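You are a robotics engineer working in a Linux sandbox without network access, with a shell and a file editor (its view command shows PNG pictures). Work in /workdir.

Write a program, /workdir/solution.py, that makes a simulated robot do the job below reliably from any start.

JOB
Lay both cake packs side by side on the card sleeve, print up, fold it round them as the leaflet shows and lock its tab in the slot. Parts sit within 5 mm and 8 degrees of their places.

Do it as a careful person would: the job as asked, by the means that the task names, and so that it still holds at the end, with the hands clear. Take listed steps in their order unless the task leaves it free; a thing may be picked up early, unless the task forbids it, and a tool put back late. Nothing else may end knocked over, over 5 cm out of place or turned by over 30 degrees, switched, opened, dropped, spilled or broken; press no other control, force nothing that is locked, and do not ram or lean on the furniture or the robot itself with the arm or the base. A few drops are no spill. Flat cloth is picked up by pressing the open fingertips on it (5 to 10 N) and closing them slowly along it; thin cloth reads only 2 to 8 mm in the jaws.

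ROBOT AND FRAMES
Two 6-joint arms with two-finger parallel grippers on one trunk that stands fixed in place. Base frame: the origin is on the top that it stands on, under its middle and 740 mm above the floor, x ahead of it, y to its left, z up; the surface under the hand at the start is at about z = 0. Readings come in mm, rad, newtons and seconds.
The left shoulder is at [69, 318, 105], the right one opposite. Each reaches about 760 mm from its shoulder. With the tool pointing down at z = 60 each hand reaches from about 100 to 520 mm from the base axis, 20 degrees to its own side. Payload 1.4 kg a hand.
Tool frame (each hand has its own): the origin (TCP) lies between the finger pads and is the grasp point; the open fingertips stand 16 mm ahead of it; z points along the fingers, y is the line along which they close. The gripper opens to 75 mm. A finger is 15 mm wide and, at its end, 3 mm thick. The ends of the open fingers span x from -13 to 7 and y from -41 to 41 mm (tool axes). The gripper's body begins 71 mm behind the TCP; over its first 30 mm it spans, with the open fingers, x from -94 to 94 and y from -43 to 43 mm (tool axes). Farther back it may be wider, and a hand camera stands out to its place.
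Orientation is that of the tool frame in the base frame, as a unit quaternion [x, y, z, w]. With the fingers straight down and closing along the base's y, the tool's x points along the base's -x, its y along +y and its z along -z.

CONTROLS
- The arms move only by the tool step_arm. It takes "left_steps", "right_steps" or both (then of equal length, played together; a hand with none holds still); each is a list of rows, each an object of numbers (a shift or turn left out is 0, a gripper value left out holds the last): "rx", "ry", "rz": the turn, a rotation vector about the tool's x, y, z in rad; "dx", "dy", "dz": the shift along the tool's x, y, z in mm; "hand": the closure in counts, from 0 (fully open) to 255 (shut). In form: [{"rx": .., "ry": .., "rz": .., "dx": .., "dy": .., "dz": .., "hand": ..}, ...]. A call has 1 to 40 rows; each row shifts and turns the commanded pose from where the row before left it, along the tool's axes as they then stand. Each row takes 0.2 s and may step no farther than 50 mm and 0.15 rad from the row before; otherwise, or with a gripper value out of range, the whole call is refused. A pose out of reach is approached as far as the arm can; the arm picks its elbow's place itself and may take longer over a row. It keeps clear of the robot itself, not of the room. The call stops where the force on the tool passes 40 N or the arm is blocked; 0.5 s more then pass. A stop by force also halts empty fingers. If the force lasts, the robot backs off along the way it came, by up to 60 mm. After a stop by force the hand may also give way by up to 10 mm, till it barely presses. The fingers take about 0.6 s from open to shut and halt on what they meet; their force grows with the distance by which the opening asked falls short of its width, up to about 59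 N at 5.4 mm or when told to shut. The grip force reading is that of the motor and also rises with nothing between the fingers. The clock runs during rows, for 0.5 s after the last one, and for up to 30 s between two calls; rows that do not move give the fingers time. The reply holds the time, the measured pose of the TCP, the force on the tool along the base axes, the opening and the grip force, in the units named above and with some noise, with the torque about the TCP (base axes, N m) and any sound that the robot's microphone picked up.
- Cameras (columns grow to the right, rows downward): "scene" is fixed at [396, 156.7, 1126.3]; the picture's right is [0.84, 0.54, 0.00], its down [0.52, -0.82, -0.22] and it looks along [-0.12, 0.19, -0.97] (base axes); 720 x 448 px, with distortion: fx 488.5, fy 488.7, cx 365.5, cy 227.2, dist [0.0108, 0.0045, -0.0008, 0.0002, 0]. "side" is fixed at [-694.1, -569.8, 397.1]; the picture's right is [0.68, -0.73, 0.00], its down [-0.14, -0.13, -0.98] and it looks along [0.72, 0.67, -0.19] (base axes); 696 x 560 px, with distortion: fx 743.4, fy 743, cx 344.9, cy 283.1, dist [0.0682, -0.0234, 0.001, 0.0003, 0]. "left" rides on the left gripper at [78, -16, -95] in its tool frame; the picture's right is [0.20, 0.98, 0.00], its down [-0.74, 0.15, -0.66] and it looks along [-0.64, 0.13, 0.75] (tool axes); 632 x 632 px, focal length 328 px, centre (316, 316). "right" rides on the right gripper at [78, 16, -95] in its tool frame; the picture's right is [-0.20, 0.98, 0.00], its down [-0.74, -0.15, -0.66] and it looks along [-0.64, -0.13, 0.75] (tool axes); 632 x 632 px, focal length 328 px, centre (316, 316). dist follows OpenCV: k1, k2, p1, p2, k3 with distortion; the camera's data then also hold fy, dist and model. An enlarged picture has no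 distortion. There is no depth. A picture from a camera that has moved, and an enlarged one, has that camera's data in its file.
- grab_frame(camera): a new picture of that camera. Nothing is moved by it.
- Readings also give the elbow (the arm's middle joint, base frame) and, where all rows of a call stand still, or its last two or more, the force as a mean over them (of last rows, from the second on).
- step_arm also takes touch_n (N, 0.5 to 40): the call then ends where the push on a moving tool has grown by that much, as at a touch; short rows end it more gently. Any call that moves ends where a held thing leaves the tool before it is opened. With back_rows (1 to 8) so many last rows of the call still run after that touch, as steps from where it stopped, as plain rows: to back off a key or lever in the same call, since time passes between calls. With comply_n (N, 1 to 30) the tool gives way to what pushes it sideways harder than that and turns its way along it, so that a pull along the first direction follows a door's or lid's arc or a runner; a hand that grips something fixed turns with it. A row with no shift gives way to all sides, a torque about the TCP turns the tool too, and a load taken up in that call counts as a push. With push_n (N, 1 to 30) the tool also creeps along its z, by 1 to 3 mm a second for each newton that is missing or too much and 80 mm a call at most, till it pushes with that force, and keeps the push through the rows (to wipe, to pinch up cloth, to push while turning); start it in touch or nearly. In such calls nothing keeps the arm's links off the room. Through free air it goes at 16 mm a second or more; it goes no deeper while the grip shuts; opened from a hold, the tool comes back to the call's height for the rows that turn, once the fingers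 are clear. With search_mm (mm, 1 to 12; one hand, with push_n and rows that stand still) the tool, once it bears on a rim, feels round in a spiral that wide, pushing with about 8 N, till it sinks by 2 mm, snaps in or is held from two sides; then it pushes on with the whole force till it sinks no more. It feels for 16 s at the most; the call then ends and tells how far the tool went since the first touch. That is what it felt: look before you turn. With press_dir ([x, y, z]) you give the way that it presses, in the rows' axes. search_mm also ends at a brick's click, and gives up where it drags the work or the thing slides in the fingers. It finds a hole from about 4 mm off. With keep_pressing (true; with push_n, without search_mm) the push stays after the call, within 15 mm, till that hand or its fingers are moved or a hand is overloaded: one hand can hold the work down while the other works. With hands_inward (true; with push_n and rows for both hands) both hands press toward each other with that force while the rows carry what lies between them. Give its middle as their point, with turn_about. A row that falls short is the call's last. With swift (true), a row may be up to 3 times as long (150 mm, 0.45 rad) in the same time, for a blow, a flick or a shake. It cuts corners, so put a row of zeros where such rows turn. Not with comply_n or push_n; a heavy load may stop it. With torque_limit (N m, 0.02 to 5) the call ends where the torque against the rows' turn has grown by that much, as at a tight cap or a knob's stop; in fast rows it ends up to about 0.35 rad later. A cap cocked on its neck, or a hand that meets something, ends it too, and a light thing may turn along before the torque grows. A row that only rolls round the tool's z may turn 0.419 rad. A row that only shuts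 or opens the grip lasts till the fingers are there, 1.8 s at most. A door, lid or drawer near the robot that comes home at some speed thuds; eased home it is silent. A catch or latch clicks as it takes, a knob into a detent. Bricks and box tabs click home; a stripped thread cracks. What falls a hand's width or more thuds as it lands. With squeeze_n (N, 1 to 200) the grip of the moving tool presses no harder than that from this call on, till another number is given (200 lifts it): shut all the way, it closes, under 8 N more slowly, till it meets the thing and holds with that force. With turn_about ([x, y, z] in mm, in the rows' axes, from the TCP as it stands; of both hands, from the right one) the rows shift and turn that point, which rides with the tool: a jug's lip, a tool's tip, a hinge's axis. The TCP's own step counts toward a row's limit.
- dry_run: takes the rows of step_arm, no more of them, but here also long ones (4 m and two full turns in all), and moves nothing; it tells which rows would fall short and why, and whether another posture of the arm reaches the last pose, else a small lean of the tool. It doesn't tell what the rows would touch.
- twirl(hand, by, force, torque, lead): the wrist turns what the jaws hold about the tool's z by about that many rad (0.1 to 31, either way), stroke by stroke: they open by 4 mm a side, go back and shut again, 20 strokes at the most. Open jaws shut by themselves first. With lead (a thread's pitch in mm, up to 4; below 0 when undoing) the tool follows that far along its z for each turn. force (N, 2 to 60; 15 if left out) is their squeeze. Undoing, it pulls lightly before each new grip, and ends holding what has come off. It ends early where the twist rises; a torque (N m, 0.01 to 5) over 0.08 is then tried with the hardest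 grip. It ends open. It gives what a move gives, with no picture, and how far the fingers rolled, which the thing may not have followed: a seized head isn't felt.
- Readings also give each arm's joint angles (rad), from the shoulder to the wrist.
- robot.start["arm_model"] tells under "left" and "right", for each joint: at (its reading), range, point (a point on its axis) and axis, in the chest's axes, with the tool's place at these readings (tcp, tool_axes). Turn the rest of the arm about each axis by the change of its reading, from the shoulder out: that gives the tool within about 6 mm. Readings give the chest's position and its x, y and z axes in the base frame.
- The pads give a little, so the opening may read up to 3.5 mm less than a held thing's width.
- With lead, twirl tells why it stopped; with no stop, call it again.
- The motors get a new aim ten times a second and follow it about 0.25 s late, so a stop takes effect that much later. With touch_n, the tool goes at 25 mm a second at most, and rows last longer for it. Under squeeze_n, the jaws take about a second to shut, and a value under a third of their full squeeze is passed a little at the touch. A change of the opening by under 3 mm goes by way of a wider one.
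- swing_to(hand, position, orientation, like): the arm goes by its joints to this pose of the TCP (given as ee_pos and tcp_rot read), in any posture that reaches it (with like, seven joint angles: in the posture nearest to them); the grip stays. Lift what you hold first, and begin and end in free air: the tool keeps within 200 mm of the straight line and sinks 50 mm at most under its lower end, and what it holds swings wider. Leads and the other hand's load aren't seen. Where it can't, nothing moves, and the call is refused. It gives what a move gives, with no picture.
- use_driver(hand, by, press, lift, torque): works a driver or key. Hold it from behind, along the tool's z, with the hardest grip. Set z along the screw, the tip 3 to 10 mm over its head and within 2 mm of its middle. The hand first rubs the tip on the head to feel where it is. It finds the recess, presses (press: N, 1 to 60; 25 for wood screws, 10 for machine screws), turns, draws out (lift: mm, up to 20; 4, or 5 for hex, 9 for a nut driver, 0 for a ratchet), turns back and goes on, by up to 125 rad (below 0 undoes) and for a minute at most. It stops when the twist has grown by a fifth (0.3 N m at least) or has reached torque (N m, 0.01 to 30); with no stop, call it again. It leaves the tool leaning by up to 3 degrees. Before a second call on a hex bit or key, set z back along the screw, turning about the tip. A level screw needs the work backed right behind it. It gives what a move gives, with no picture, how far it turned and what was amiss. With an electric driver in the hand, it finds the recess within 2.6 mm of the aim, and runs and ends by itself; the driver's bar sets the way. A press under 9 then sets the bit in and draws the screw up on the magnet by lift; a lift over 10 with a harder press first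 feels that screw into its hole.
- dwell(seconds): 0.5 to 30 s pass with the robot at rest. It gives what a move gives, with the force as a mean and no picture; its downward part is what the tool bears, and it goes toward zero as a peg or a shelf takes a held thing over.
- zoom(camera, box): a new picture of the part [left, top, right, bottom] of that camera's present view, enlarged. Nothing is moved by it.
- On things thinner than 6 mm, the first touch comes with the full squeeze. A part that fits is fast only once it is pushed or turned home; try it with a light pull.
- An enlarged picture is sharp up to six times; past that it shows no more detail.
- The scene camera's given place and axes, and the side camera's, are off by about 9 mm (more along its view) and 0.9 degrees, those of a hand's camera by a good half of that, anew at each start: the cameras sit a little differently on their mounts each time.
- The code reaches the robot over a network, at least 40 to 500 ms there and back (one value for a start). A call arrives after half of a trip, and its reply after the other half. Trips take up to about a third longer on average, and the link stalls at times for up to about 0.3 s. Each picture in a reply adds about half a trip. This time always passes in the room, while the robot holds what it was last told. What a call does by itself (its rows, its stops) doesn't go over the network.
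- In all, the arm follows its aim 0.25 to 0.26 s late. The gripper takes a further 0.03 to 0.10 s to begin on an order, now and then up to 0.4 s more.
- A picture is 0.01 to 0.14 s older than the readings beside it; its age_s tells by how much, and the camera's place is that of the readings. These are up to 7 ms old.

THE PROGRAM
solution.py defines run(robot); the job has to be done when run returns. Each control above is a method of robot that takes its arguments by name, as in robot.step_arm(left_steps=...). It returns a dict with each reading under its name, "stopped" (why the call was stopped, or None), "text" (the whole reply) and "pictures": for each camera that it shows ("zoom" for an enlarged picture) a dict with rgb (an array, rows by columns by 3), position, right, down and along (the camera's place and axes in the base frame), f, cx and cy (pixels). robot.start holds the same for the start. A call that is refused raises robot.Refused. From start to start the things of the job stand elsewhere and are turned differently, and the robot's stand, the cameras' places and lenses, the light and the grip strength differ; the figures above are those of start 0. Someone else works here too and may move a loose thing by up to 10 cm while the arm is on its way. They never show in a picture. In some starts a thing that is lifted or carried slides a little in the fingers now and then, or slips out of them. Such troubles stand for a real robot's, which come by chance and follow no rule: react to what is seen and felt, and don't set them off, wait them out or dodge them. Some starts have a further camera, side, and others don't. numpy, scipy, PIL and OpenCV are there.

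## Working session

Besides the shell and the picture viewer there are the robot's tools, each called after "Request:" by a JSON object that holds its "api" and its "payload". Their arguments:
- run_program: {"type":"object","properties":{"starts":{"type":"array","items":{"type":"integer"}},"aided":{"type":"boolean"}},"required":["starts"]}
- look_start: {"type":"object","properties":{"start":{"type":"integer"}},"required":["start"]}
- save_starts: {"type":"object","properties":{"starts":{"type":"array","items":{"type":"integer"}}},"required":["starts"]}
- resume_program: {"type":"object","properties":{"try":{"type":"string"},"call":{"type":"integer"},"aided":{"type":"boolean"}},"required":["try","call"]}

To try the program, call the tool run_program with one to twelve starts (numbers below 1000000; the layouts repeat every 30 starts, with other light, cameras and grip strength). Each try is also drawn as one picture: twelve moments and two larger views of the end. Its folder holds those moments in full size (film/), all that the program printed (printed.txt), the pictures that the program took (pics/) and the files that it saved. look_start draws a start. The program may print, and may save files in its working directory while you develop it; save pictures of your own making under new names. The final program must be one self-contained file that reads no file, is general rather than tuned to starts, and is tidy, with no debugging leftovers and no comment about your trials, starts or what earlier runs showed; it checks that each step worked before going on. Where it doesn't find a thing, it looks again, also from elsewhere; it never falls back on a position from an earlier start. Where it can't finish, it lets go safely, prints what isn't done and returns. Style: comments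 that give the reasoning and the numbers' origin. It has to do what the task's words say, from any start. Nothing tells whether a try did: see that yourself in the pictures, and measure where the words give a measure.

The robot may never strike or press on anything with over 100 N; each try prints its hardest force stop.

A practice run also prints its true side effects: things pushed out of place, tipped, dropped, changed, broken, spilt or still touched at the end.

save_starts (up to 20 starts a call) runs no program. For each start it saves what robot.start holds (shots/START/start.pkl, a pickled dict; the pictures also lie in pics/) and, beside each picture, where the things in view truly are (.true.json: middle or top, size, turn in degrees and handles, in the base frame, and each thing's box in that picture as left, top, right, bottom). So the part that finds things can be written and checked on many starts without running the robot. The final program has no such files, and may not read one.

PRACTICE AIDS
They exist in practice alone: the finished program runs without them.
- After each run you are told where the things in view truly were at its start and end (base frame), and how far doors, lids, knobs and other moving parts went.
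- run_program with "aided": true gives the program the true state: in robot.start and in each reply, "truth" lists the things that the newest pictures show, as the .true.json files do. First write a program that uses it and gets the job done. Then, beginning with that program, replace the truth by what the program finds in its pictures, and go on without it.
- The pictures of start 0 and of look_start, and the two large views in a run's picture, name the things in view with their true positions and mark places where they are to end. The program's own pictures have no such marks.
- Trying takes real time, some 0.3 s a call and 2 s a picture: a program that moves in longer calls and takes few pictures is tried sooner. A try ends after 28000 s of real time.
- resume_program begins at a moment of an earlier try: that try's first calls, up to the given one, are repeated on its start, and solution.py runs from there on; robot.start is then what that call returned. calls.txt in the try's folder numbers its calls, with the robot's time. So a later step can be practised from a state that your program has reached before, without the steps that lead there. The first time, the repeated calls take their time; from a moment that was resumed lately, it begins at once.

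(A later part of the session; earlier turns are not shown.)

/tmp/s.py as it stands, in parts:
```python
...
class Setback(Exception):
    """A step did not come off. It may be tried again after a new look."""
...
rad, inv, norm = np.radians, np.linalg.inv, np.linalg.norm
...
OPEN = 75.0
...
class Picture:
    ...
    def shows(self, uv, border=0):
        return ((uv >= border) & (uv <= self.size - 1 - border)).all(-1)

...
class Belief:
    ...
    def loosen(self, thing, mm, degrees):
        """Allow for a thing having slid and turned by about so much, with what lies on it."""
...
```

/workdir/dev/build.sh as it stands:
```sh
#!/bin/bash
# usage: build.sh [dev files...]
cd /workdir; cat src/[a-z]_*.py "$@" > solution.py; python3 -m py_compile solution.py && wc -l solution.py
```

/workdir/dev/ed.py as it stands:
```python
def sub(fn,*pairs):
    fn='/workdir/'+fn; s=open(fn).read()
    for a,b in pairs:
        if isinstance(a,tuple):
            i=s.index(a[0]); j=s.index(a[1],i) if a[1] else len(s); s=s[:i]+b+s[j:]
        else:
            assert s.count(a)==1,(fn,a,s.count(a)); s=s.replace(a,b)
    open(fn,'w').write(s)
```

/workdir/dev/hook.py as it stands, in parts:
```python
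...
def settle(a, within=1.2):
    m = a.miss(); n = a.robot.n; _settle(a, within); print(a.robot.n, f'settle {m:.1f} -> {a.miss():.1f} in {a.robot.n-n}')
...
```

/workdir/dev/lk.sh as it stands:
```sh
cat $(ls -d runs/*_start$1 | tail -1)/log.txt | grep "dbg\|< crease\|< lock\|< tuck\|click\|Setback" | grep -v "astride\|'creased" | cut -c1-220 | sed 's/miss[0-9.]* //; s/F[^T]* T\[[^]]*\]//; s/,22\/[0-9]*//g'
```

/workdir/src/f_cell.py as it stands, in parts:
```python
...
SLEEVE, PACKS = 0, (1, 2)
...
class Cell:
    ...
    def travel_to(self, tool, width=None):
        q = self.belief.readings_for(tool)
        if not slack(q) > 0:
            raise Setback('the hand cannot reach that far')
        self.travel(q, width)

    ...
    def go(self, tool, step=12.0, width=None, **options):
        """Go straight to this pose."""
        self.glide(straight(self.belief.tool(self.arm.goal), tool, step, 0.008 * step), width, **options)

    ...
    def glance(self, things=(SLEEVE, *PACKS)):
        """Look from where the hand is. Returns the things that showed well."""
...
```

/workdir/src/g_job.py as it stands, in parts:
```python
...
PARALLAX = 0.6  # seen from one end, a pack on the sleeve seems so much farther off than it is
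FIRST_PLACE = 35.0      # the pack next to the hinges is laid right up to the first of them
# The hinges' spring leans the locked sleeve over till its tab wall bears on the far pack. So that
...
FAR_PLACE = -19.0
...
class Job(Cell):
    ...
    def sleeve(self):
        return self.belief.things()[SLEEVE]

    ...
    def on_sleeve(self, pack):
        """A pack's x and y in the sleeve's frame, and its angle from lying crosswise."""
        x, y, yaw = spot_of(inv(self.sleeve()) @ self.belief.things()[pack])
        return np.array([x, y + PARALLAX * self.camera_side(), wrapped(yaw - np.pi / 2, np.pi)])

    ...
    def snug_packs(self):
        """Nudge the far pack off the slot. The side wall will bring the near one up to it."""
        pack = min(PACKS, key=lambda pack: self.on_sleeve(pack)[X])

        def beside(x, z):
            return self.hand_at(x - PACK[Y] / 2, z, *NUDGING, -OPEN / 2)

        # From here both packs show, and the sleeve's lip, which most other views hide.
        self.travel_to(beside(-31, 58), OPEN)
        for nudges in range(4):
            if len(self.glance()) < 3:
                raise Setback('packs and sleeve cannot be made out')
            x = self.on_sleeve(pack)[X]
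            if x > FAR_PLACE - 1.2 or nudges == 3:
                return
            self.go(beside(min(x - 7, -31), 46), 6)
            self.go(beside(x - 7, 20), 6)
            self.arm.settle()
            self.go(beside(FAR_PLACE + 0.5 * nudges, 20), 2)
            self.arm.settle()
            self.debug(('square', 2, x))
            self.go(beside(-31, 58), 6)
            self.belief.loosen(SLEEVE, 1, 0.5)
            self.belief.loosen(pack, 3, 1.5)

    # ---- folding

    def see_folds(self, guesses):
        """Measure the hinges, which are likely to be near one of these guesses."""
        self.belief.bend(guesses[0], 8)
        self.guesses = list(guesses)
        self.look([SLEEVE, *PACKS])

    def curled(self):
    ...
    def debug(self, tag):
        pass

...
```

```bash
cd /workdir; for s in 73 75 76 78 84 85; do echo "== $s"; sed -n '/< lay_packs/,/< snug_packs/p' runs/065_start$s/log.txt | grep "see hand\|dbg\|lay_packs\|Setback" | cut -c1-215 | sed 's/miss[0-9.]* //; s/F[^T]* T\[[^]]*\]//; s/,22\/[0-9]*//g; s/B\[[-0-9 ]*\] f\[[^]]*\]//'; bash dev/lk.sh $s | grep -v "stroke\|square \[2\|< lock\|< crease\|heard" | cut -c1-150; done
```

```text
== 73
153 < lay_packs B[-49.9  -5.9  52.8] A[ 4.2 -5.  52.5] w54.1  f[0, 0, 19] P(36.4,0.8) P(-21.4,-0.5)
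155 see hand [0, 1, 2] ok[0, 1, 2] no[] [122  67  48]/[123  67  58] 0.4s jump[1.4 0.7 1.8]  P(36.3,-0.4) P(-21.5,-0.9)
163 dbg square [  2.  -21.5] true [252.5  15.5] B[-44.8  -0.2  20.3] A[23.8 -0.4 50.5] w75.0  f[0, 0, 19] P(36.4,0.8) P(-21.4,-0.5)
165 see hand [0, 1, 2] ok[0, 1, 2] no[] [120  67  48]/[120  67  61] 1.1s jump[ 0.5 -0.1  0.5]  P(36.3,-0.5) P(-21.3,-0.8)
174 dbg square [  2.  -21.3] true [252.5  15.5] B[-42.7   0.3  21.7] A[25.9  0.8 52.1] w75.0  f[0, 0, 19] P(36.4,0.8) P(-20.0,-0.3)
176 see hand [0, 1, 2] ok[0, 1, 2] no[] [123  65  41]/[125  65  62] 1.0s jump[-0.4  0.2  0.7]  P(36.3,-0.5) P(-17.6,-0.8)
163 dbg square [  2.  -21.5] true [252.5  15.5] B[-44.8  -0.2  20.3] A[23.8 -0.4 50.5] w75.0  f[0, 0, 19] P(36.4,0.8) P(-21.4,-0.5)
174 dbg square [  2.  -21.3] true [252.5  15.5] B[-42.7   0.3  21.7] A[25.9  0.8 52.1] w75.0  f[0, 0, 19] P(36.4,0.8) P(-20.0,-0.3)
189 dbg ('pinched', 0) B[207.1   0.8  86.8] A[208.2   0.9  85.8] w1.5  f[16, 13, 22] P(35.8,-0.7) P(-19.8,-1.4)
210 dbg square [0] true [-74.4  26.1] B[-1.5 -1.5 56.7] A[-1.5 -1.5 56.7] w0.0  f[96, 74, 66] P(30.0,-0.1) P(-20.0,0.0)
213 dbg square [1] true [-73.9  22.5] B[-62.7  -1.3  72.5] A[ 1.1 -0.7 56.5] w65.8  f[96, 75, 66] P(30.0,-0.1) P(-20.0,0.0)
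219 dbg tab [-52.4  15.1 -46.2] true [-52.5  15.4] B[-54.2   2.1  26.5] A[-6.2  1.8 56.9] w56.8  f[89, 83, 88] P(30.0,-0.1) P(-20.0,0.0)
221 dbg tab [-50.3   4.9 -46.2] true [-50.2   4.9] B[-52.1   0.2  20.1] A[-9.   0.2 50.7] w52.8  f[89, 89, 86] P(30.0,-0.1) P(-20.0,0.0)
223 dbg tab [-47.9   4.4 -46.2] true [-47.7   4.4] B[-50.4   1.1  20.1] A[-10.7   1.   50.3] w49.9  f[89, 89, 89] P(30.0,0.5) P(-20.0,-0.3)
225 dbg tab [-47.7   5.3 -46.2] true [-47.2   4.9] B[-50.2   0.6  21.1] A[-11.8   0.6  51.2] w48.8  f[89, 89, 90] P(30.8,-0.1) P(-19.2,-0.9)
227 dbg tab [-46.2   5.1 -46.2] true [-45.8   4.7] B[-49.3   0.3  20.3] A[-12.3   0.3  50.9] w48.0  f[89, 89, 92] P(30.8,-0.1) P(-19.2,-0.9)
228 < tuck_in B[-49.7   0.7  16.6] A[-12.4   0.7  47.2] w48.2  f[89, 91, 90] P(30.8,-0.1) P(-19.2,-0.9)
== 75
162 < lay_packs B[-50.7  -0.4  59.3] A[ 3.6 -0.3 59.1] w54.3  f[0, 0, 20] P(-24.0,-0.8) P(34.0,-0.2)
164 see hand [0, 1, 2] ok[0, 1, 2] no[] [109  56  66]/[109  57  66] 0.3s jump[0.7 1.2 0.9]  P(-24.5,-0.5) P(34.2,-0.5)
168 dbg square [  2.  -24.5] true [252.4  15.8] B[-44.7  -0.4  20.6] A[24.  -0.6 50.8] w75.0  f[0, 0, 20] P(-22.6,-0.8) P(34.0,-0.2)
170 see hand [0, 1, 2] ok[0, 1, 2] no[] [97 57 67]/[97 57 67] 0.5s jump[-0.4  0.2  0.3]  P(-22.6,-0.6) P(34.1,-0.5)
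177 dbg square [  2.  -22.6] true [252.4  15.8] B[-44.3   0.1  19.7] A[24.2 -0.2 50.2] w75.0  f[0, 0, 20] P(-21.9,-1.5) P(34.0,-0.2)
179 see hand [0, 1, 2] ok[0, 1, 2] no[] [92 58 67]/[92 58 67] 0.4s jump[-0.1  0.2  0.2]  P(-22.1,-0.7) P(34.1,-0.5)
184 dbg square [  2.  -22.1] true [252.4  15.8] B[-43.3  -0.3  19.8] A[25.2 -0.5 50.3] w75.0  f[0, 0, 20] P(-21.2,-0.7) P(34.0,-0.2)
186 see hand [0, 1, 2] ok[0, 1, 2] no[] [98 53 65]/[98 55 65] 0.3s jump[-0.2  0.4  0.5]  P(-21.2,-0.7) P(34.1,-0.5)
168 dbg square [  2.  -24.5] true [252.4  15.8] B[-44.7  -0.4  20.6] A[24.  -0.6 50.8] w75.0  f[0, 0, 20] P(-22.6,-0.8) P(34.0,-0.2)
177 dbg square [  2.  -22.6] true [252.4  15.8] B[-44.3   0.1  19.7] A[24.2 -0.2 50.2] w75.0  f[0, 0, 20] P(-21.9,-1.5) P(34.0,-0.2)
184 dbg square [  2.  -22.1] true [252.4  15.8] B[-43.3  -0.3  19.8] A[25.2 -0.5 50.3] w75.0  f[0, 0, 20] P(-21.2,-0.7) P(34.0,-0.2)
199 dbg ('pinched', 0) B[208.1   0.6  86.9] A[209.4   0.6  85.9] w1.7  f[16, 13, 22] P(-20.5,-1.1) P(34.7,-0.1)
220 dbg square [0] true [-65.8  18.4] B[-2.4 -0.9 57.1] A[-2.4 -0.9 57.1] w0.0  f[88, 85, 68] P(-19.8,-0.7) P(35.4,-0.2)
223 dbg square [1] true [-67.2  17. ] B[-59.1  -3.1  72.1] A[ 4.8 -2.2 56.6] w65.8  f[88, 86, 65] P(-19.8,-0.7) P(35.4,-0.2)
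229 dbg tab [-52.3  11.6 -46.2] true [-52.   11.3] B[-53.9   0.3  25.5] A[-6.3 -0.1 56.1] w56.6  f[86, 89, 83] P(-19.1,-1.4) P(35.4,-0.2)
231 dbg tab [-48.1   6.1 -46.2] true [-47.6   5.7] B[-50.   -0.6  22.3] A[-7.2 -0.6 52.9] w52.6  f[86, 91, 87] P(-17.0,-0.6) P(35.4,-0.2)
233 dbg tab [-47.8   6.4 -46.2] true [-47.3   6.1] B[-49.9   0.1  22.1] A[-8.3 -0.1 53. ] w51.8  f[85, 92, 86] P(-17.0,-0.6) P(35.4,-0.2)
235 dbg tab [-46.5   6.1 -46.2] true [-46.   6.] B[-48.4  -0.2  22.5] A[-8.9 -0.2 52.8] w49.8  f[84, 93, 88] P(-15.5,-0.5) P(35.4,-0.2)
236 < tuck_in B[-49.1   0.8  17.4] A[-9.5  0.6 48.1] w50.1  f[84, 96, 85] P(-15.5,-0.5) P(35.4,-0.2)
== 76
166 < lay_packs B[-50.8   0.2  53.8] A[ 3.6 -0.1 53.9] w54.4  f[0, 0, 20] P(35.3,0.1) P(-22.8,-1.5)
168 see hand [0, 1, 2] ok[0, 1, 2] no[] [123  68  50]/[128  68  60] 0.7s jump[ 0.5 -0.1  0.3]  P(34.4,-0.2) P(-23.8,-1.3)
175 dbg square [  2.  -23.8] true [252.5  15.4] B[-43.5   0.2  20.3] A[25.3 -0.1 50.9] w75.2  f[0, 0, 20] P(35.3,0.1) P(-18.7,-2.3)
177 see hand [0, 1, 2] ok[0, 1] no[] [125  64  38]/[131  64  65] 1.0s jump[ 0.4 -0.1 -0. ]  P(34.5,-0.2) P(-16.4,-1.8)
Setback: packs and sleeve cannot be made out
180 see hand [0, 1, 2] ok[0, 1, 2] no[] [119  69  50]/[127  71  50] 0.5s jump[-1.4  0.1 -0.6]  P(34.8,-0.1) P(-19.2,-1.8)
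182 see hand [0, 1, 2] ok[0, 1, 2] no[] [126  64  37]/[132  64  65] 0.8s jump[1.2 0.  1.2]  P(34.7,-0.2) P(-19.2,-1.8)
175 dbg square [  2.  -23.8] true [252.5  15.4] B[-43.5   0.2  20.3] A[25.3 -0.1 50.9] w75.2  f[0, 0, 20] P(35.3,0.1) P(-18.7,-2.3)
Setback: packs and sleeve cannot be made out
193 dbg ('pinched', 0) B[209.   -1.6  91.1] A[210.3  -1.6  90.1] w1.6  f[16, 13, 21] P(36.2,-0.4) P(-18.7,-2.3)
215 dbg square [0] true [-67.8  17.9] B[-2.1  0.3 55.9] A[-2.1  0.3 55.9] w0.0  f[92, 82, 68] P(33.1,0.0) P(-18.7,-2.3)
218 dbg square [1] true [-67.2  14.6] B[-63.8   2.5  71.7] A[-0.1  3.1 56. ] w65.6  f[92, 83, 68] P(33.1,0.0) P(-18.7,-2.3)
224 dbg tab [-51.7  13.7 -46.2] true [-51.3  13.1] B[-53.    4.3  26.3] A[-5.2  3.  57. ] w56.8  f[85, 88, 84] P(33.1,0.0) P(-18.3,-1.4)
226 dbg tab [-47.6   6.7 -46.2] true [-47.2   6.3] B[-49.1   2.6  22.3] A[-7.1  1.7 52.3] w51.6  f[84, 93, 86] P(33.1,0.0) P(-17.0,-0.9)
228 dbg tab [-46.8   5.4 -46.2] true [-46.4   4.9] B[-48.8   2.9  21. ] A[-7.3  1.9 51.7] w51.6  f[84, 93, 87] P(33.1,0.0) P(-17.0,-0.9)
230 dbg missed [-44.8] true [-47.7   1.9] B[-50.    2.6  18.4] A[-8.1  1.7 49.3] w52.0  f[84, 95, 84] P(33.1,0.0) P(-17.0,-0.9)
232 dbg tab [-47.1   3.6 -44.8] true [-46.6   3.1] B[-48.8   4.5  20.8] A[-7.5  3.5 51.7] w51.6  f[84, 94, 85] P(33.1,0.0) P(-17.0,-0.9)
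234 dbg tab [-47.1   7.2 -44.8] true [-46.7   6.6] B[-49.2   3.5  21.9] A[-9.1  2.6 53. ] w50.8  f[84, 93, 86] P(33.1,0.0) P(-16.1,-1.3)
236 dbg tab [-45.1   4.5 -44.8] true [-44.6   4. ] B[-47.5   3.1  20.5] A[-9.7  2.3 51.3] w48.8  f[84, 94, 89] P(33.1,0.0) P(-16.1,-1.3)
237 < tuck_in B[-47.4   3.2  17.3] A[-9.5  2.4 48.1] w48.8  f[85, 95, 86] P(33.1,0.0) P(-16.1,-1.3)
== 78
174 < lay_packs B[-50.3  -0.7  59.6] A[ 3.9 -0.4 59.7] w54.2  f[0, 0, 20] P(-22.7,0.6) P(37.5,-0.8)
176 see hand [0, 1, 2] ok[0, 1, 2] no[] [105  52  67]/[109  59  68] 0.3s jump[-0.9 -0.1  0. ]  P(-23.6,0.5) P(35.6,-1.1)
183 dbg square [  2.  -23.6] true [252.5  15.8] B[-43.9  -0.   19.9] A[24.6  0.3 50.5] w75.0  f[0, 0, 20] P(-19.1,0.0) P(37.5,-0.8)
185 see hand [0, 1, 2] ok[0, 2] no[] [115  36  64]/[120  60  64] 0.8s jump[ 1.1 -0.4 -0.2]  P(-16.0,-0.3) P(35.7,-1.1)
Setback: packs and sleeve cannot be made out
188 see hand [0, 1, 2] ok[0, 1, 2] no[] [118  77  71]/[126  78  87] 0.6s jump[-1.3  0.5 -0.8]  P(-18.7,-0.5) P(36.6,-1.2)
190 see hand [0, 1, 2] ok[0, 1, 2] no[] [121  40  66]/[123  47  66] 0.3s jump[ 1.4 -1.2  1.3]  P(-18.9,-0.5) P(36.5,-1.3)
183 dbg square [  2.  -23.6] true [252.5  15.8] B[-43.9  -0.   19.9] A[24.6  0.3 50.5] w75.0  f[0, 0, 20] P(-19.1,0.0) P(37.5,-0.8)
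Setback: packs and sleeve cannot be made out
200 dbg ('pinched', 0) B[208.3  -0.8  93.1] A[209.6  -0.8  92.1] w1.7  f[17, 13, 20] P(-17.7,0.1) P(31.9,-2.4)
221 dbg square [0] true [-72.5  21.7] B[-2.2 -0.7 56.5] A[-2.2 -0.7 56.5] w0.0  f[95, 77, 66] P(-19.8,-0.3) P(30.4,-1.6)
224 dbg square [1] true [-72.3  19.9] B[-64.5  -2.6  74.5] A[-0.4 -2.5 58.4] w66.1  f[95, 78, 66] P(-19.8,-0.3) P(30.4,-1.6)
230 dbg tab [-50.9  15.  -46.2] true [-51.   14.1] B[-53.4   2.8  26.5] A[-5.1  1.6 57.2] w57.2  f[88, 85, 88] P(-19.8,-0.3) P(30.4,-1.6)
232 dbg tab [-48.1   6.5 -46.2] true [-47.8   5.9] B[-50.7   2.4  21.9] A[-6.8  1.9 52.5] w53.5  f[88, 89, 89] P(-19.8,-0.3) P(30.4,-1.6)
234 dbg tab [-45.5   2.2 -46.2] true [-45.5   1.7] B[-50.8   4.   20.1] A[-10.8   3.3  49.4] w49.6  f[88, 91, 90] P(-19.8,-0.3) P(30.4,-1.6)
235 < tuck_in B[-50.8   4.1  17.3] A[-8.9  3.4 48.2] w52.1  f[88, 92, 88] P(-15.6,-0.3) P(34.7,-2.9)
== 84
121 < lay_packs B[-51.8  -0.7  66.4] A[ 2.4 -0.5 66.6] w54.2  f[0, 0, 20] P(-23.6,-2.3) P(35.5,-0.3)
123 see hand [0, 1, 2] ok[0, 1, 2] no[] [122  62  67]/[125  63  69] 0.4s jump[-0.4  0.4  1.4]  P(-23.7,-2.2) P(35.8,-0.2)
128 dbg square [  2.  -23.7] true [252.4  15.9] B[-43.6   0.4  20.3] A[25.   0.3 50.8] w75.1  f[0, 0, 20] P(-20.4,-2.5) P(35.5,-0.3)
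130 see hand [0, 1, 2] ok[0, 1, 2] no[] [118  54  67]/[121  55  67] 0.4s jump[-0.6 -0.4 -0.1]  P(-20.4,-2.5) P(35.8,-0.2)
134 dbg square [  2.  -20.4] true [252.4  15.9] B[-43.3  -0.3  19.9] A[25.3 -0.6 50.5] w75.1  f[0, 0, 20] P(-20.4,-2.5) P(35.5,-0.3)
136 see hand [0, 1, 2] ok[0, 1, 2] no[] [120  53  67]/[124  53  67] 0.6s jump[-1.2  0.4 -0.2]  P(-19.7,-2.4) P(35.8,-0.2)
128 dbg square [  2.  -23.7] true [252.4  15.9] B[-43.6   0.4  20.3] A[25.   0.3 50.8] w75.1  f[0, 0, 20] P(-20.4,-2.5) P(35.5,-0.3)
134 dbg square [  2.  -20.4] true [252.4  15.9] B[-43.3  -0.3  19.9] A[25.3 -0.6 50.5] w75.1  f[0, 0, 20] P(-20.4,-2.5) P(35.5,-0.3)
147 dbg ('pinched', 0) B[207.6  -0.2  91.7] A[208.7  -0.2  90.8] w1.4  f[15, 12, 25] P(-18.2,-2.0) P(35.8,-0.0)
168 dbg square [0] true [-71.7  21.5] B[-1.2 -1.1 56.7] A[-1.2 -1.1 56.7] w0.0  f[94, 79, 65] P(-19.6,-2.6) P(32.3,-0.7)
171 dbg square [1] true [-71.2  18.5] B[-62.2  -1.8  73.3] A[ 1.9 -1.  57.2] w66.1  f[94, 80, 65] P(-19.6,-2.6) P(32.3,-0.7)
177 dbg tab [-54.3  12.3 -46.2] true [-54.2  11.5] B[-55.2   0.1  25.9] A[-6.9 -0.1 56.4] w57.1  f[88, 86, 83] P(-19.6,-2.6) P(32.3,-0.7)
179 dbg tab [-53.2   6.8 -46.2] true [-52.8   6.4] B[-54.1  -1.8  22. ] A[-10.6  -1.6  52.8] w53.3  f[88, 90, 82] P(-19.6,-2.6) P(32.3,-0.7)
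181 dbg tab [-45.6   0.9 -46.2] true [-45.6   0.8] B[-55.2  -0.4  21.8] A[-17.1  -0.6  52.8] w49.1  f[88, 92, 89] P(-16.4,-2.8) P(33.2,-1.1)
181 < tuck_in B[-55.2  -0.4  21.8] A[-17.1  -0.6  52.8] w49.1  f[88, 92, 89] P(-16.4,-2.8) P(33.2,-1.1)
== 85
169 < lay_packs B[-49.7  -1.7  55.8] A[ 4.5 -1.4 55.5] w54.2  f[0, 0, 20] P(-22.2,-1.5) P(36.9,0.5)
171 see hand [0, 1, 2] ok[0, 1, 2] no[] [100  66  59]/[101  66  59] 0.3s jump[ 2.3 -0.5  1.1]  P(36.2,0.7) P(-22.5,-0.7)
178 dbg square [  2.  -22.5] true [252.5  15.4] B[-43.8   0.9  19.5] A[24.7  1.  50. ] w75.0  f[0, 0, 20] P(-19.9,-1.7) P(36.9,0.5)
180 see hand [0, 1, 2] ok[0, 1, 2] no[] [101  66  51]/[102  66  51] 0.4s jump[ 0.9 -0.5 -0.1]  P(36.2,0.7) P(-20.1,-1.0)
Setback: stopped in row 9 (left hand): the held thing left the tool; the commanded pose is now the measured one
178 dbg square [  2.  -22.5] true [252.5  15.4] B[-43.8   0.9  19.5] A[24.7  1.  50. ] w75.0  f[0, 0, 20] P(-19.9,-1.7) P(36.9,0.5)
191 dbg ('pinched', 0) B[208.2   0.2  89.6] A[209.3   0.2  88.7] w1.5  f[16, 13, 21] P(-18.5,-1.4) P(36.0,1.1)
211 dbg square [0] true [-73.3  22.4] B[-0.7 -0.1 56.3] A[-0.7 -0.1 56.3] w0.0  f[95, 77, 64] P(-19.4,-0.8) P(30.7,2.0)
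214 dbg square [1] true [-73.3  22.2] B[-61.4  -0.5  74.1] A[ 2.6 -0.6 57.9] w66.0  f[95, 77, 64] P(-19.4,-0.8) P(30.7,2.0)
220 dbg tab [-50.4  14.8 -46.2] true [-50.   14.1] B[-52.3   0.2  26.8] A[-4.2  0.5 57.4] w57.0  f[86, 87, 88] P(-19.4,-0.8) P(30.7,2.0)
222 dbg tab [-47.5   5.1 -46.2] true [-46.9   4.5] B[-49.7   0.8  21.4] A[-5.3  1.1 52.2] w54.0  f[87, 90, 89] P(-19.4,-0.8) P(30.7,2.0)
224 dbg tab [-47.6   4.8 -46.2] true [-47.4   4.2] B[-50.3   1.1  21.2] A[-7.   1.3 51.7] w53.0  f[87, 91, 88] P(-19.4,-0.8) P(31.6,1.5)
226 dbg tab [-46.8   5.1 -46.2] true [-46.3   4.3] B[-49.6   0.6  21.4] A[-7.5  0.9 52.3] w52.2  f[87, 91, 89] P(-18.5,-1.4) P(31.6,1.5)
227 < tuck_in B[-49.6   0.7  17.8] A[-7.2  0.9 48.8] w52.5  f[88, 92, 88] P(-18.5,-1.4) P(31.6,1.5)
```

```bash
cd /workdir; python3 - <<'EOF'
import cv2, numpy as np
ims=[cv2.resize(cv2.imread(f)[60:380,120:520],None,fx=1.9,fy=1.9,interpolation=cv2.INTER_CUBIC) for f in ('runs/065_start76/ov177.jpg','runs/065_start78/ov185.jpg')]
cv2.imwrite('dev/m.png',np.hstack(ims))
EOF
sed -n '/< snug_packs/,/astride/p' runs/065_start85/log.txt | cut -c1-170; grep -n "^18[0-3] " runs/065_start85/calls.txt | cut -c1-200; sed -n 1,94p src/c_belief.py
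```

```text
180 < snug_packs B[-54.8  -1.   58. ] A[13.8 -0.7 88.4] w75.0 miss0.8 FNone T[350 453 122] f[0, 0, 20] P(-19.9,-1.7,22/90) P(36.9,0.5,22/90)
180 > lock [461s]
180 > crease [461s]
181 travel miss 0.5 lag [-0.   4.8 -4.5  1.4 -5.   5.3] head [-1  1 -1  1 -1  1] err [ 0.7 -0.4  0.6  0.4 -1.1 -0.7]
183 see hand [0] ok[0] no[] [57  0  0]/[62  0  0] 0.2s jump[-2.7  0.8 -1.6] B[344 450 122] f[ 0  0 18] P(36.2,0.7,22/90) P(-20.1,-1.0,22/90)
        T[350 453 122] f[0, 0, 20] P(-19.9,-1.7,22/90) P(36.9,0.5,22/90)
183 dbg ('astride', 62) B[258.    0.7  29.4] A[275.1   0.5   9.8] w26.0 miss0.7 FNone T[350 453 122] f[0, 0, 20] P(-19.9,-1.7,22/90) P(36.9,0.5,22/90)
180:180 356.4 s grab_frame
181:181 364.4 s step_arm
182:182 365.7 s step_arm
183:183 365.8 s grab_frame


# -------------------------------------------------------------------- calibrating by sight

def fingertip(picture, near):
    """The top of the dark finger near this pixel, or None without a plain table behind it."""
    left, top = np.rint(near).astype(int) - 32
    patch = cv2.resize(picture.light[top:top + 64, left:left + 64], None, fx=4, fy=4,
                       interpolation=cv2.INTER_CUBIC)
    behind, finger = np.median(patch[:40]), np.percentile(patch[-60:], 10)
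    if behind < 0.6 or finger > 0.55 * behind:
        return None
    rows, columns = np.nonzero(patch < (behind + finger) / 2)
    if rows.min() < 20:
        return None
    apex = np.array([columns[rows < rows.min() + 6].mean(), rows.min()]) / 4 - 0.4 + [left, top]
    around = apex + [[-8, -2], [0, -6], [8, -2]]
    plain = max(np.abs(picture.at(hue, around)).max() for hue in picture.hue) < 0.12
    return apex if plain and picture.at(picture.dark, apex + [0, 7]) else None


# That top is the corner of the finger's end next to the camera, in the tool's frame.
FINGERTIPS = np.array([[6.3, -39.0, 15.8], [6.3, 39.0, 15.8]])


def first_hit(boxes, eye, points):
    """For rays from the eye through points: the first box met and its colour there, or -1."""
    local = inv(boxes)
    start = placed(local, eye[None])
    ray = placed(local, points) - start + 1e-9
    a, b = (BOX_HALF[:, None] - start) / ray, (-BOX_HALF[:, None] - start) / ray
    enter, leave = np.minimum(a, b), np.maximum(a, b).min(-1)
    face, enter = enter.argmax(-1), enter.max(-1)
    enter[(enter > leave) | (leave < 0)] = np.inf
    box = np.where(np.isfinite(enter.min(0)), enter.argmin(0), -1)
    # The card's cut edges are brown: its long sides, and its two ends where they face the eye.
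    ends = np.array([start[0, 0, X] < 0, False, False, start[3, 0, X] > 0, False, False])
    face = np.choose(box.clip(0), face)
    cut = (BOX_COLOUR[box] == GREEN) & ((face == Y) | (face == X) & ends[box])
    return box, np.where(cut | (box < 0), -1, BOX_COLOUR[box])


def edge_points():
    """Rows along the boxes' edges, 4 mm apart: the box, a point and the point 1 mm on."""
    rows = []
    for box, along, a, b in grid(range(6), range(3), [-1, 1], [-1, 1]).astype(int):
        half = BOX_HALF[box]
        P = np.tile(np.roll([0.0, a, b], along) * half, (int(half[along] / 2), 1))
        P[:, along] = np.linspace(-1, 1, len(P)) * (half[along] - 2.5)
        rows.append(np.c_[np.full(len(P), box), P, P + np.eye(3)[along]])
    return np.concatenate(rows)


EDGES = edge_points()


class Outline:
    """The points of the boxes' edges at which a camera sees their green or yellow end."""

    def __init__(self, picture, camera, boxes, things, blind):
        rows = EDGES[np.isin(BOX_THING[EDGES[:, 0].astype(int)], things)]
        self.box, eye = rows[:, 0].astype(int), camera[:3, 3]
        world = self.points(boxes, rows[:, 1:4])
        uv = picture.pixels(camera, world)
        normal = (picture.pixels(camera, self.points(boxes, rows[:, 4:])) - uv)[:, ::-1] * [1, -1]
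        length = norm(normal, axis=-1)
        at = np.flatnonzero(picture.shows(uv, 8) & (length > 0.15) & ~picture.at(blind, uv))
        normal /= np.maximum(length, 1e-9)[:, None]

        def seen(pixels):
            """Whether the box and its colour show this far out from the edge."""
            size = norm(world[at] - eye, axis=-1, keepdims=True) / picture.focal[0]
            box, colour = first_hit(boxes, eye, world[at] + pixels * size * normal[at] @ camera[:3, :2].T)
            return box == self.box[at], colour == BOX_COLOUR[self.box[at]]

        (box_in, colour_in), (box_out, colour_out) = seen(-0.3), seen(0.3)
        normal[at[colour_out]] *= -1
        at = at[(box_in | box_out) & (colour_in != colour_out)]
        for pixels in -4, -2, 1.5, 3:
            at = at[seen(pixels)[1] == (pixels < 0)]
        self.box, self.local, self.normal = self.box[at], rows[at, 1:4], normal[at]
        self.colour, self.thing = BOX_COLOUR[self.box], BOX_THING[self.box]

    def points(self, boxes, local):
        T = boxes[..., self.box, :3, :]
        return (T[..., :3] * local[:, None]).sum(-1) + T[..., 3]

    def pixels(self, picture, camera, boxes):
        return picture.pixels(camera, self.points(boxes, self.local))

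    def measure(self, picture, uv, reach):
        """How far out (pixels) each edge really lies, nan if not found; and which are hidden."""
        steps = np.arange(-reach - 4, reach + 5)
        line = uv[:, None] + steps[:, None] * self.normal[:, None]
```

View /workdir/dev/m.png

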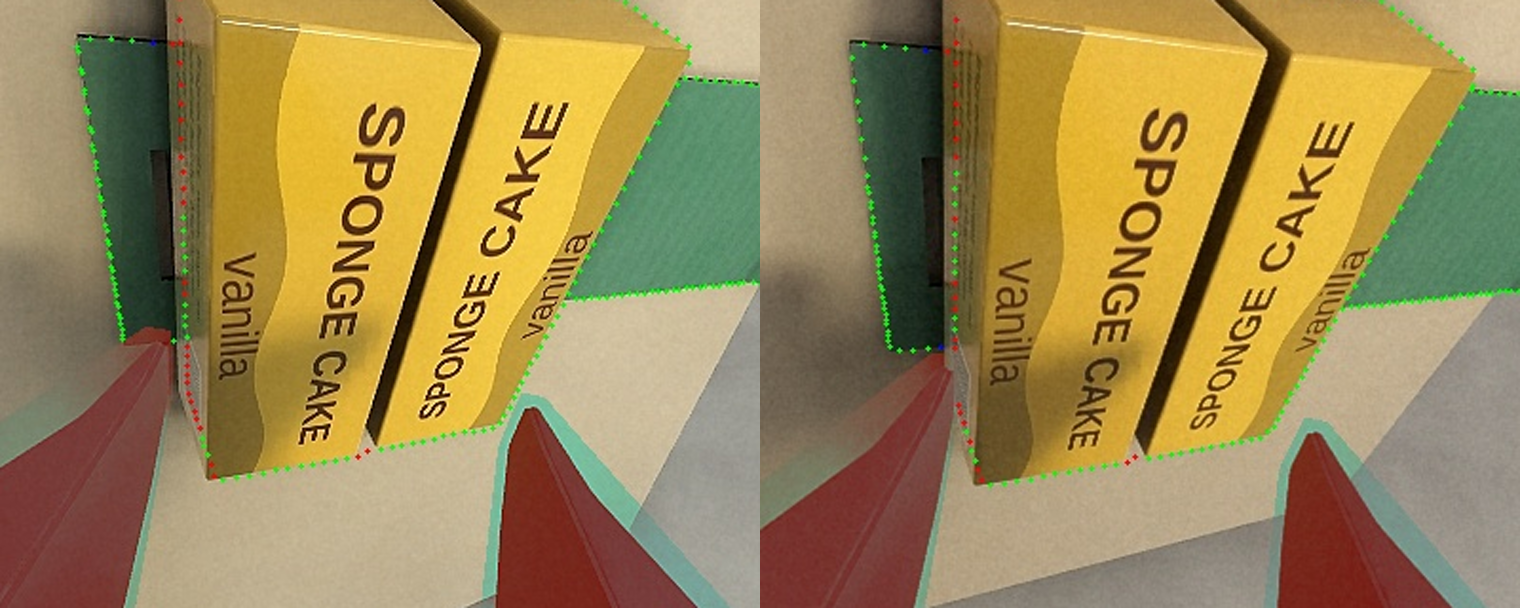

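```bash
cd /workdir; grep -n -B7 -A8 "^Setback" runs/065_start85/log.txt | cut -c1-200 | grep -v "travel miss"
```

```text
155-121 see hand [0, 1, 2] ok[0, 1, 2] no[] [ 33 104  36]/[ 33 104  36] 0.3s jump[2.1 1.3 0.8] B[342 450 123] f[ 0  0 19] P(-39.7,-114.4,20/36) P(83.5,-136.9,20/53)
156-        T[352 454 123] f[0, 0, 20] P(84.6,-136.0,20/52) P(-38.6,-114.5,20/36)
157-122 settle 2.6 -> 2.6 in 0
158-123 settle 2.0 -> 2.0 in 0
159-125 < pick_up B[-54.1 -93.6  45.9] A[ -25.3 -133.5   45.7] w49.2 miss3.5 F[0.5, -0.4, -0.6] T[352 454 123] f[0, 0, 20] P(84.6,-136.0,20/52) P(-39.9,-114.8,42/36)
160-127 restate 0.0 -> 0.8
161:Setback: stopped in row 9 (left hand): the held thing left the tool; the commanded pose is now the measured one
162-127 > let_go [362s]
163-127 > release [362s]
164-129 < release B[-20.1 -15.   79.4] A[ 48.7 -44.8  81.2] w75.0 miss2.1 F[-0.5, 0.0, -1.6] T[352 454 123] f[0, 0, 20] P(84.6,-136.0,20/52) P(-16.8,-80.9,21/48 tilt1)
165-129 < let_go B[-20.1 -15.   79.4] A[ 48.7 -44.8  81.2] w75.0 miss2.1 F[-0.5, 0.0, -1.6] T[352 454 123] f[0, 0, 20] P(84.6,-136.0,20/52) P(-16.8,-80.9,21/48 tilt1)
167-131 see hand [0, 1, 2] ok[0, 2] no[1] [165   0 104]/[174   0 104] 2.0s jump[-0.3 -1.1 -2.1] B[341 450 123] f[ 0  0 19] P(14.8,-28.5,21/66) P(82.7,-136.2,20/53)
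168-        T[352 454 123] f[0, 0, 20] P(84.6,-136.0,20/52) P(-16.8,-80.9,21/48 tilt1)
```

```bash
cd /workdir; python3 - <<'EOF'
import sys; sys.path.insert(0,'dev')
from ed import sub
sub('src/g_job.py',
("FIRST_PLACE = 35.0      # the pack next to the hinges is laid right up to the first of them", "FIRST_PLACE = 34.0      # the pack next to the hinges is laid 1.5 mm short of the first of them"),
(("        # From here both packs show, and the sleeve's lip", "    # ---- folding"), '''        # Seen from beyond, the pack's glossy side mirrors the lip. So the camera stays just over
        # its top, 33 mm from the sleeve's middle, from where the lip still shows.
        view = beside(-33 - (inv(self.sleeve()) @ beside(0, 58) @ self.mount)[X, 3], 58)
        self.travel_to(view, OPEN)
        aim = FAR_PLACE
        for nudges in range(4):
            if len(self.glance()) < 3:
                raise Setback('packs and sleeve cannot be made out')
            x = self.on_sleeve(pack)[X]
            if x > FAR_PLACE - 1.3 or nudges == 3:
                return
            if nudges:
                aim += min(0.7 * (FAR_PLACE - x), 2)
            self.go(beside(x - 8, 54))
            self.go(beside(x - 7, 20), 6)
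            self.arm.settle()
            self.go(beside(aim, 20), 2)
            self.arm.settle()
            self.debug(('square', 2, x))
            self.go(beside(x - 6, 54), 6)
            self.go(view)
            self.belief.loosen(SLEEVE, 1.5, 0.5)
            self.belief.loosen(pack, 3, 1.5)

'''))
EOF
dev/build.sh dev/hook.py; cp -r src bak/src_2215
```

```text
2259 solution.py
```

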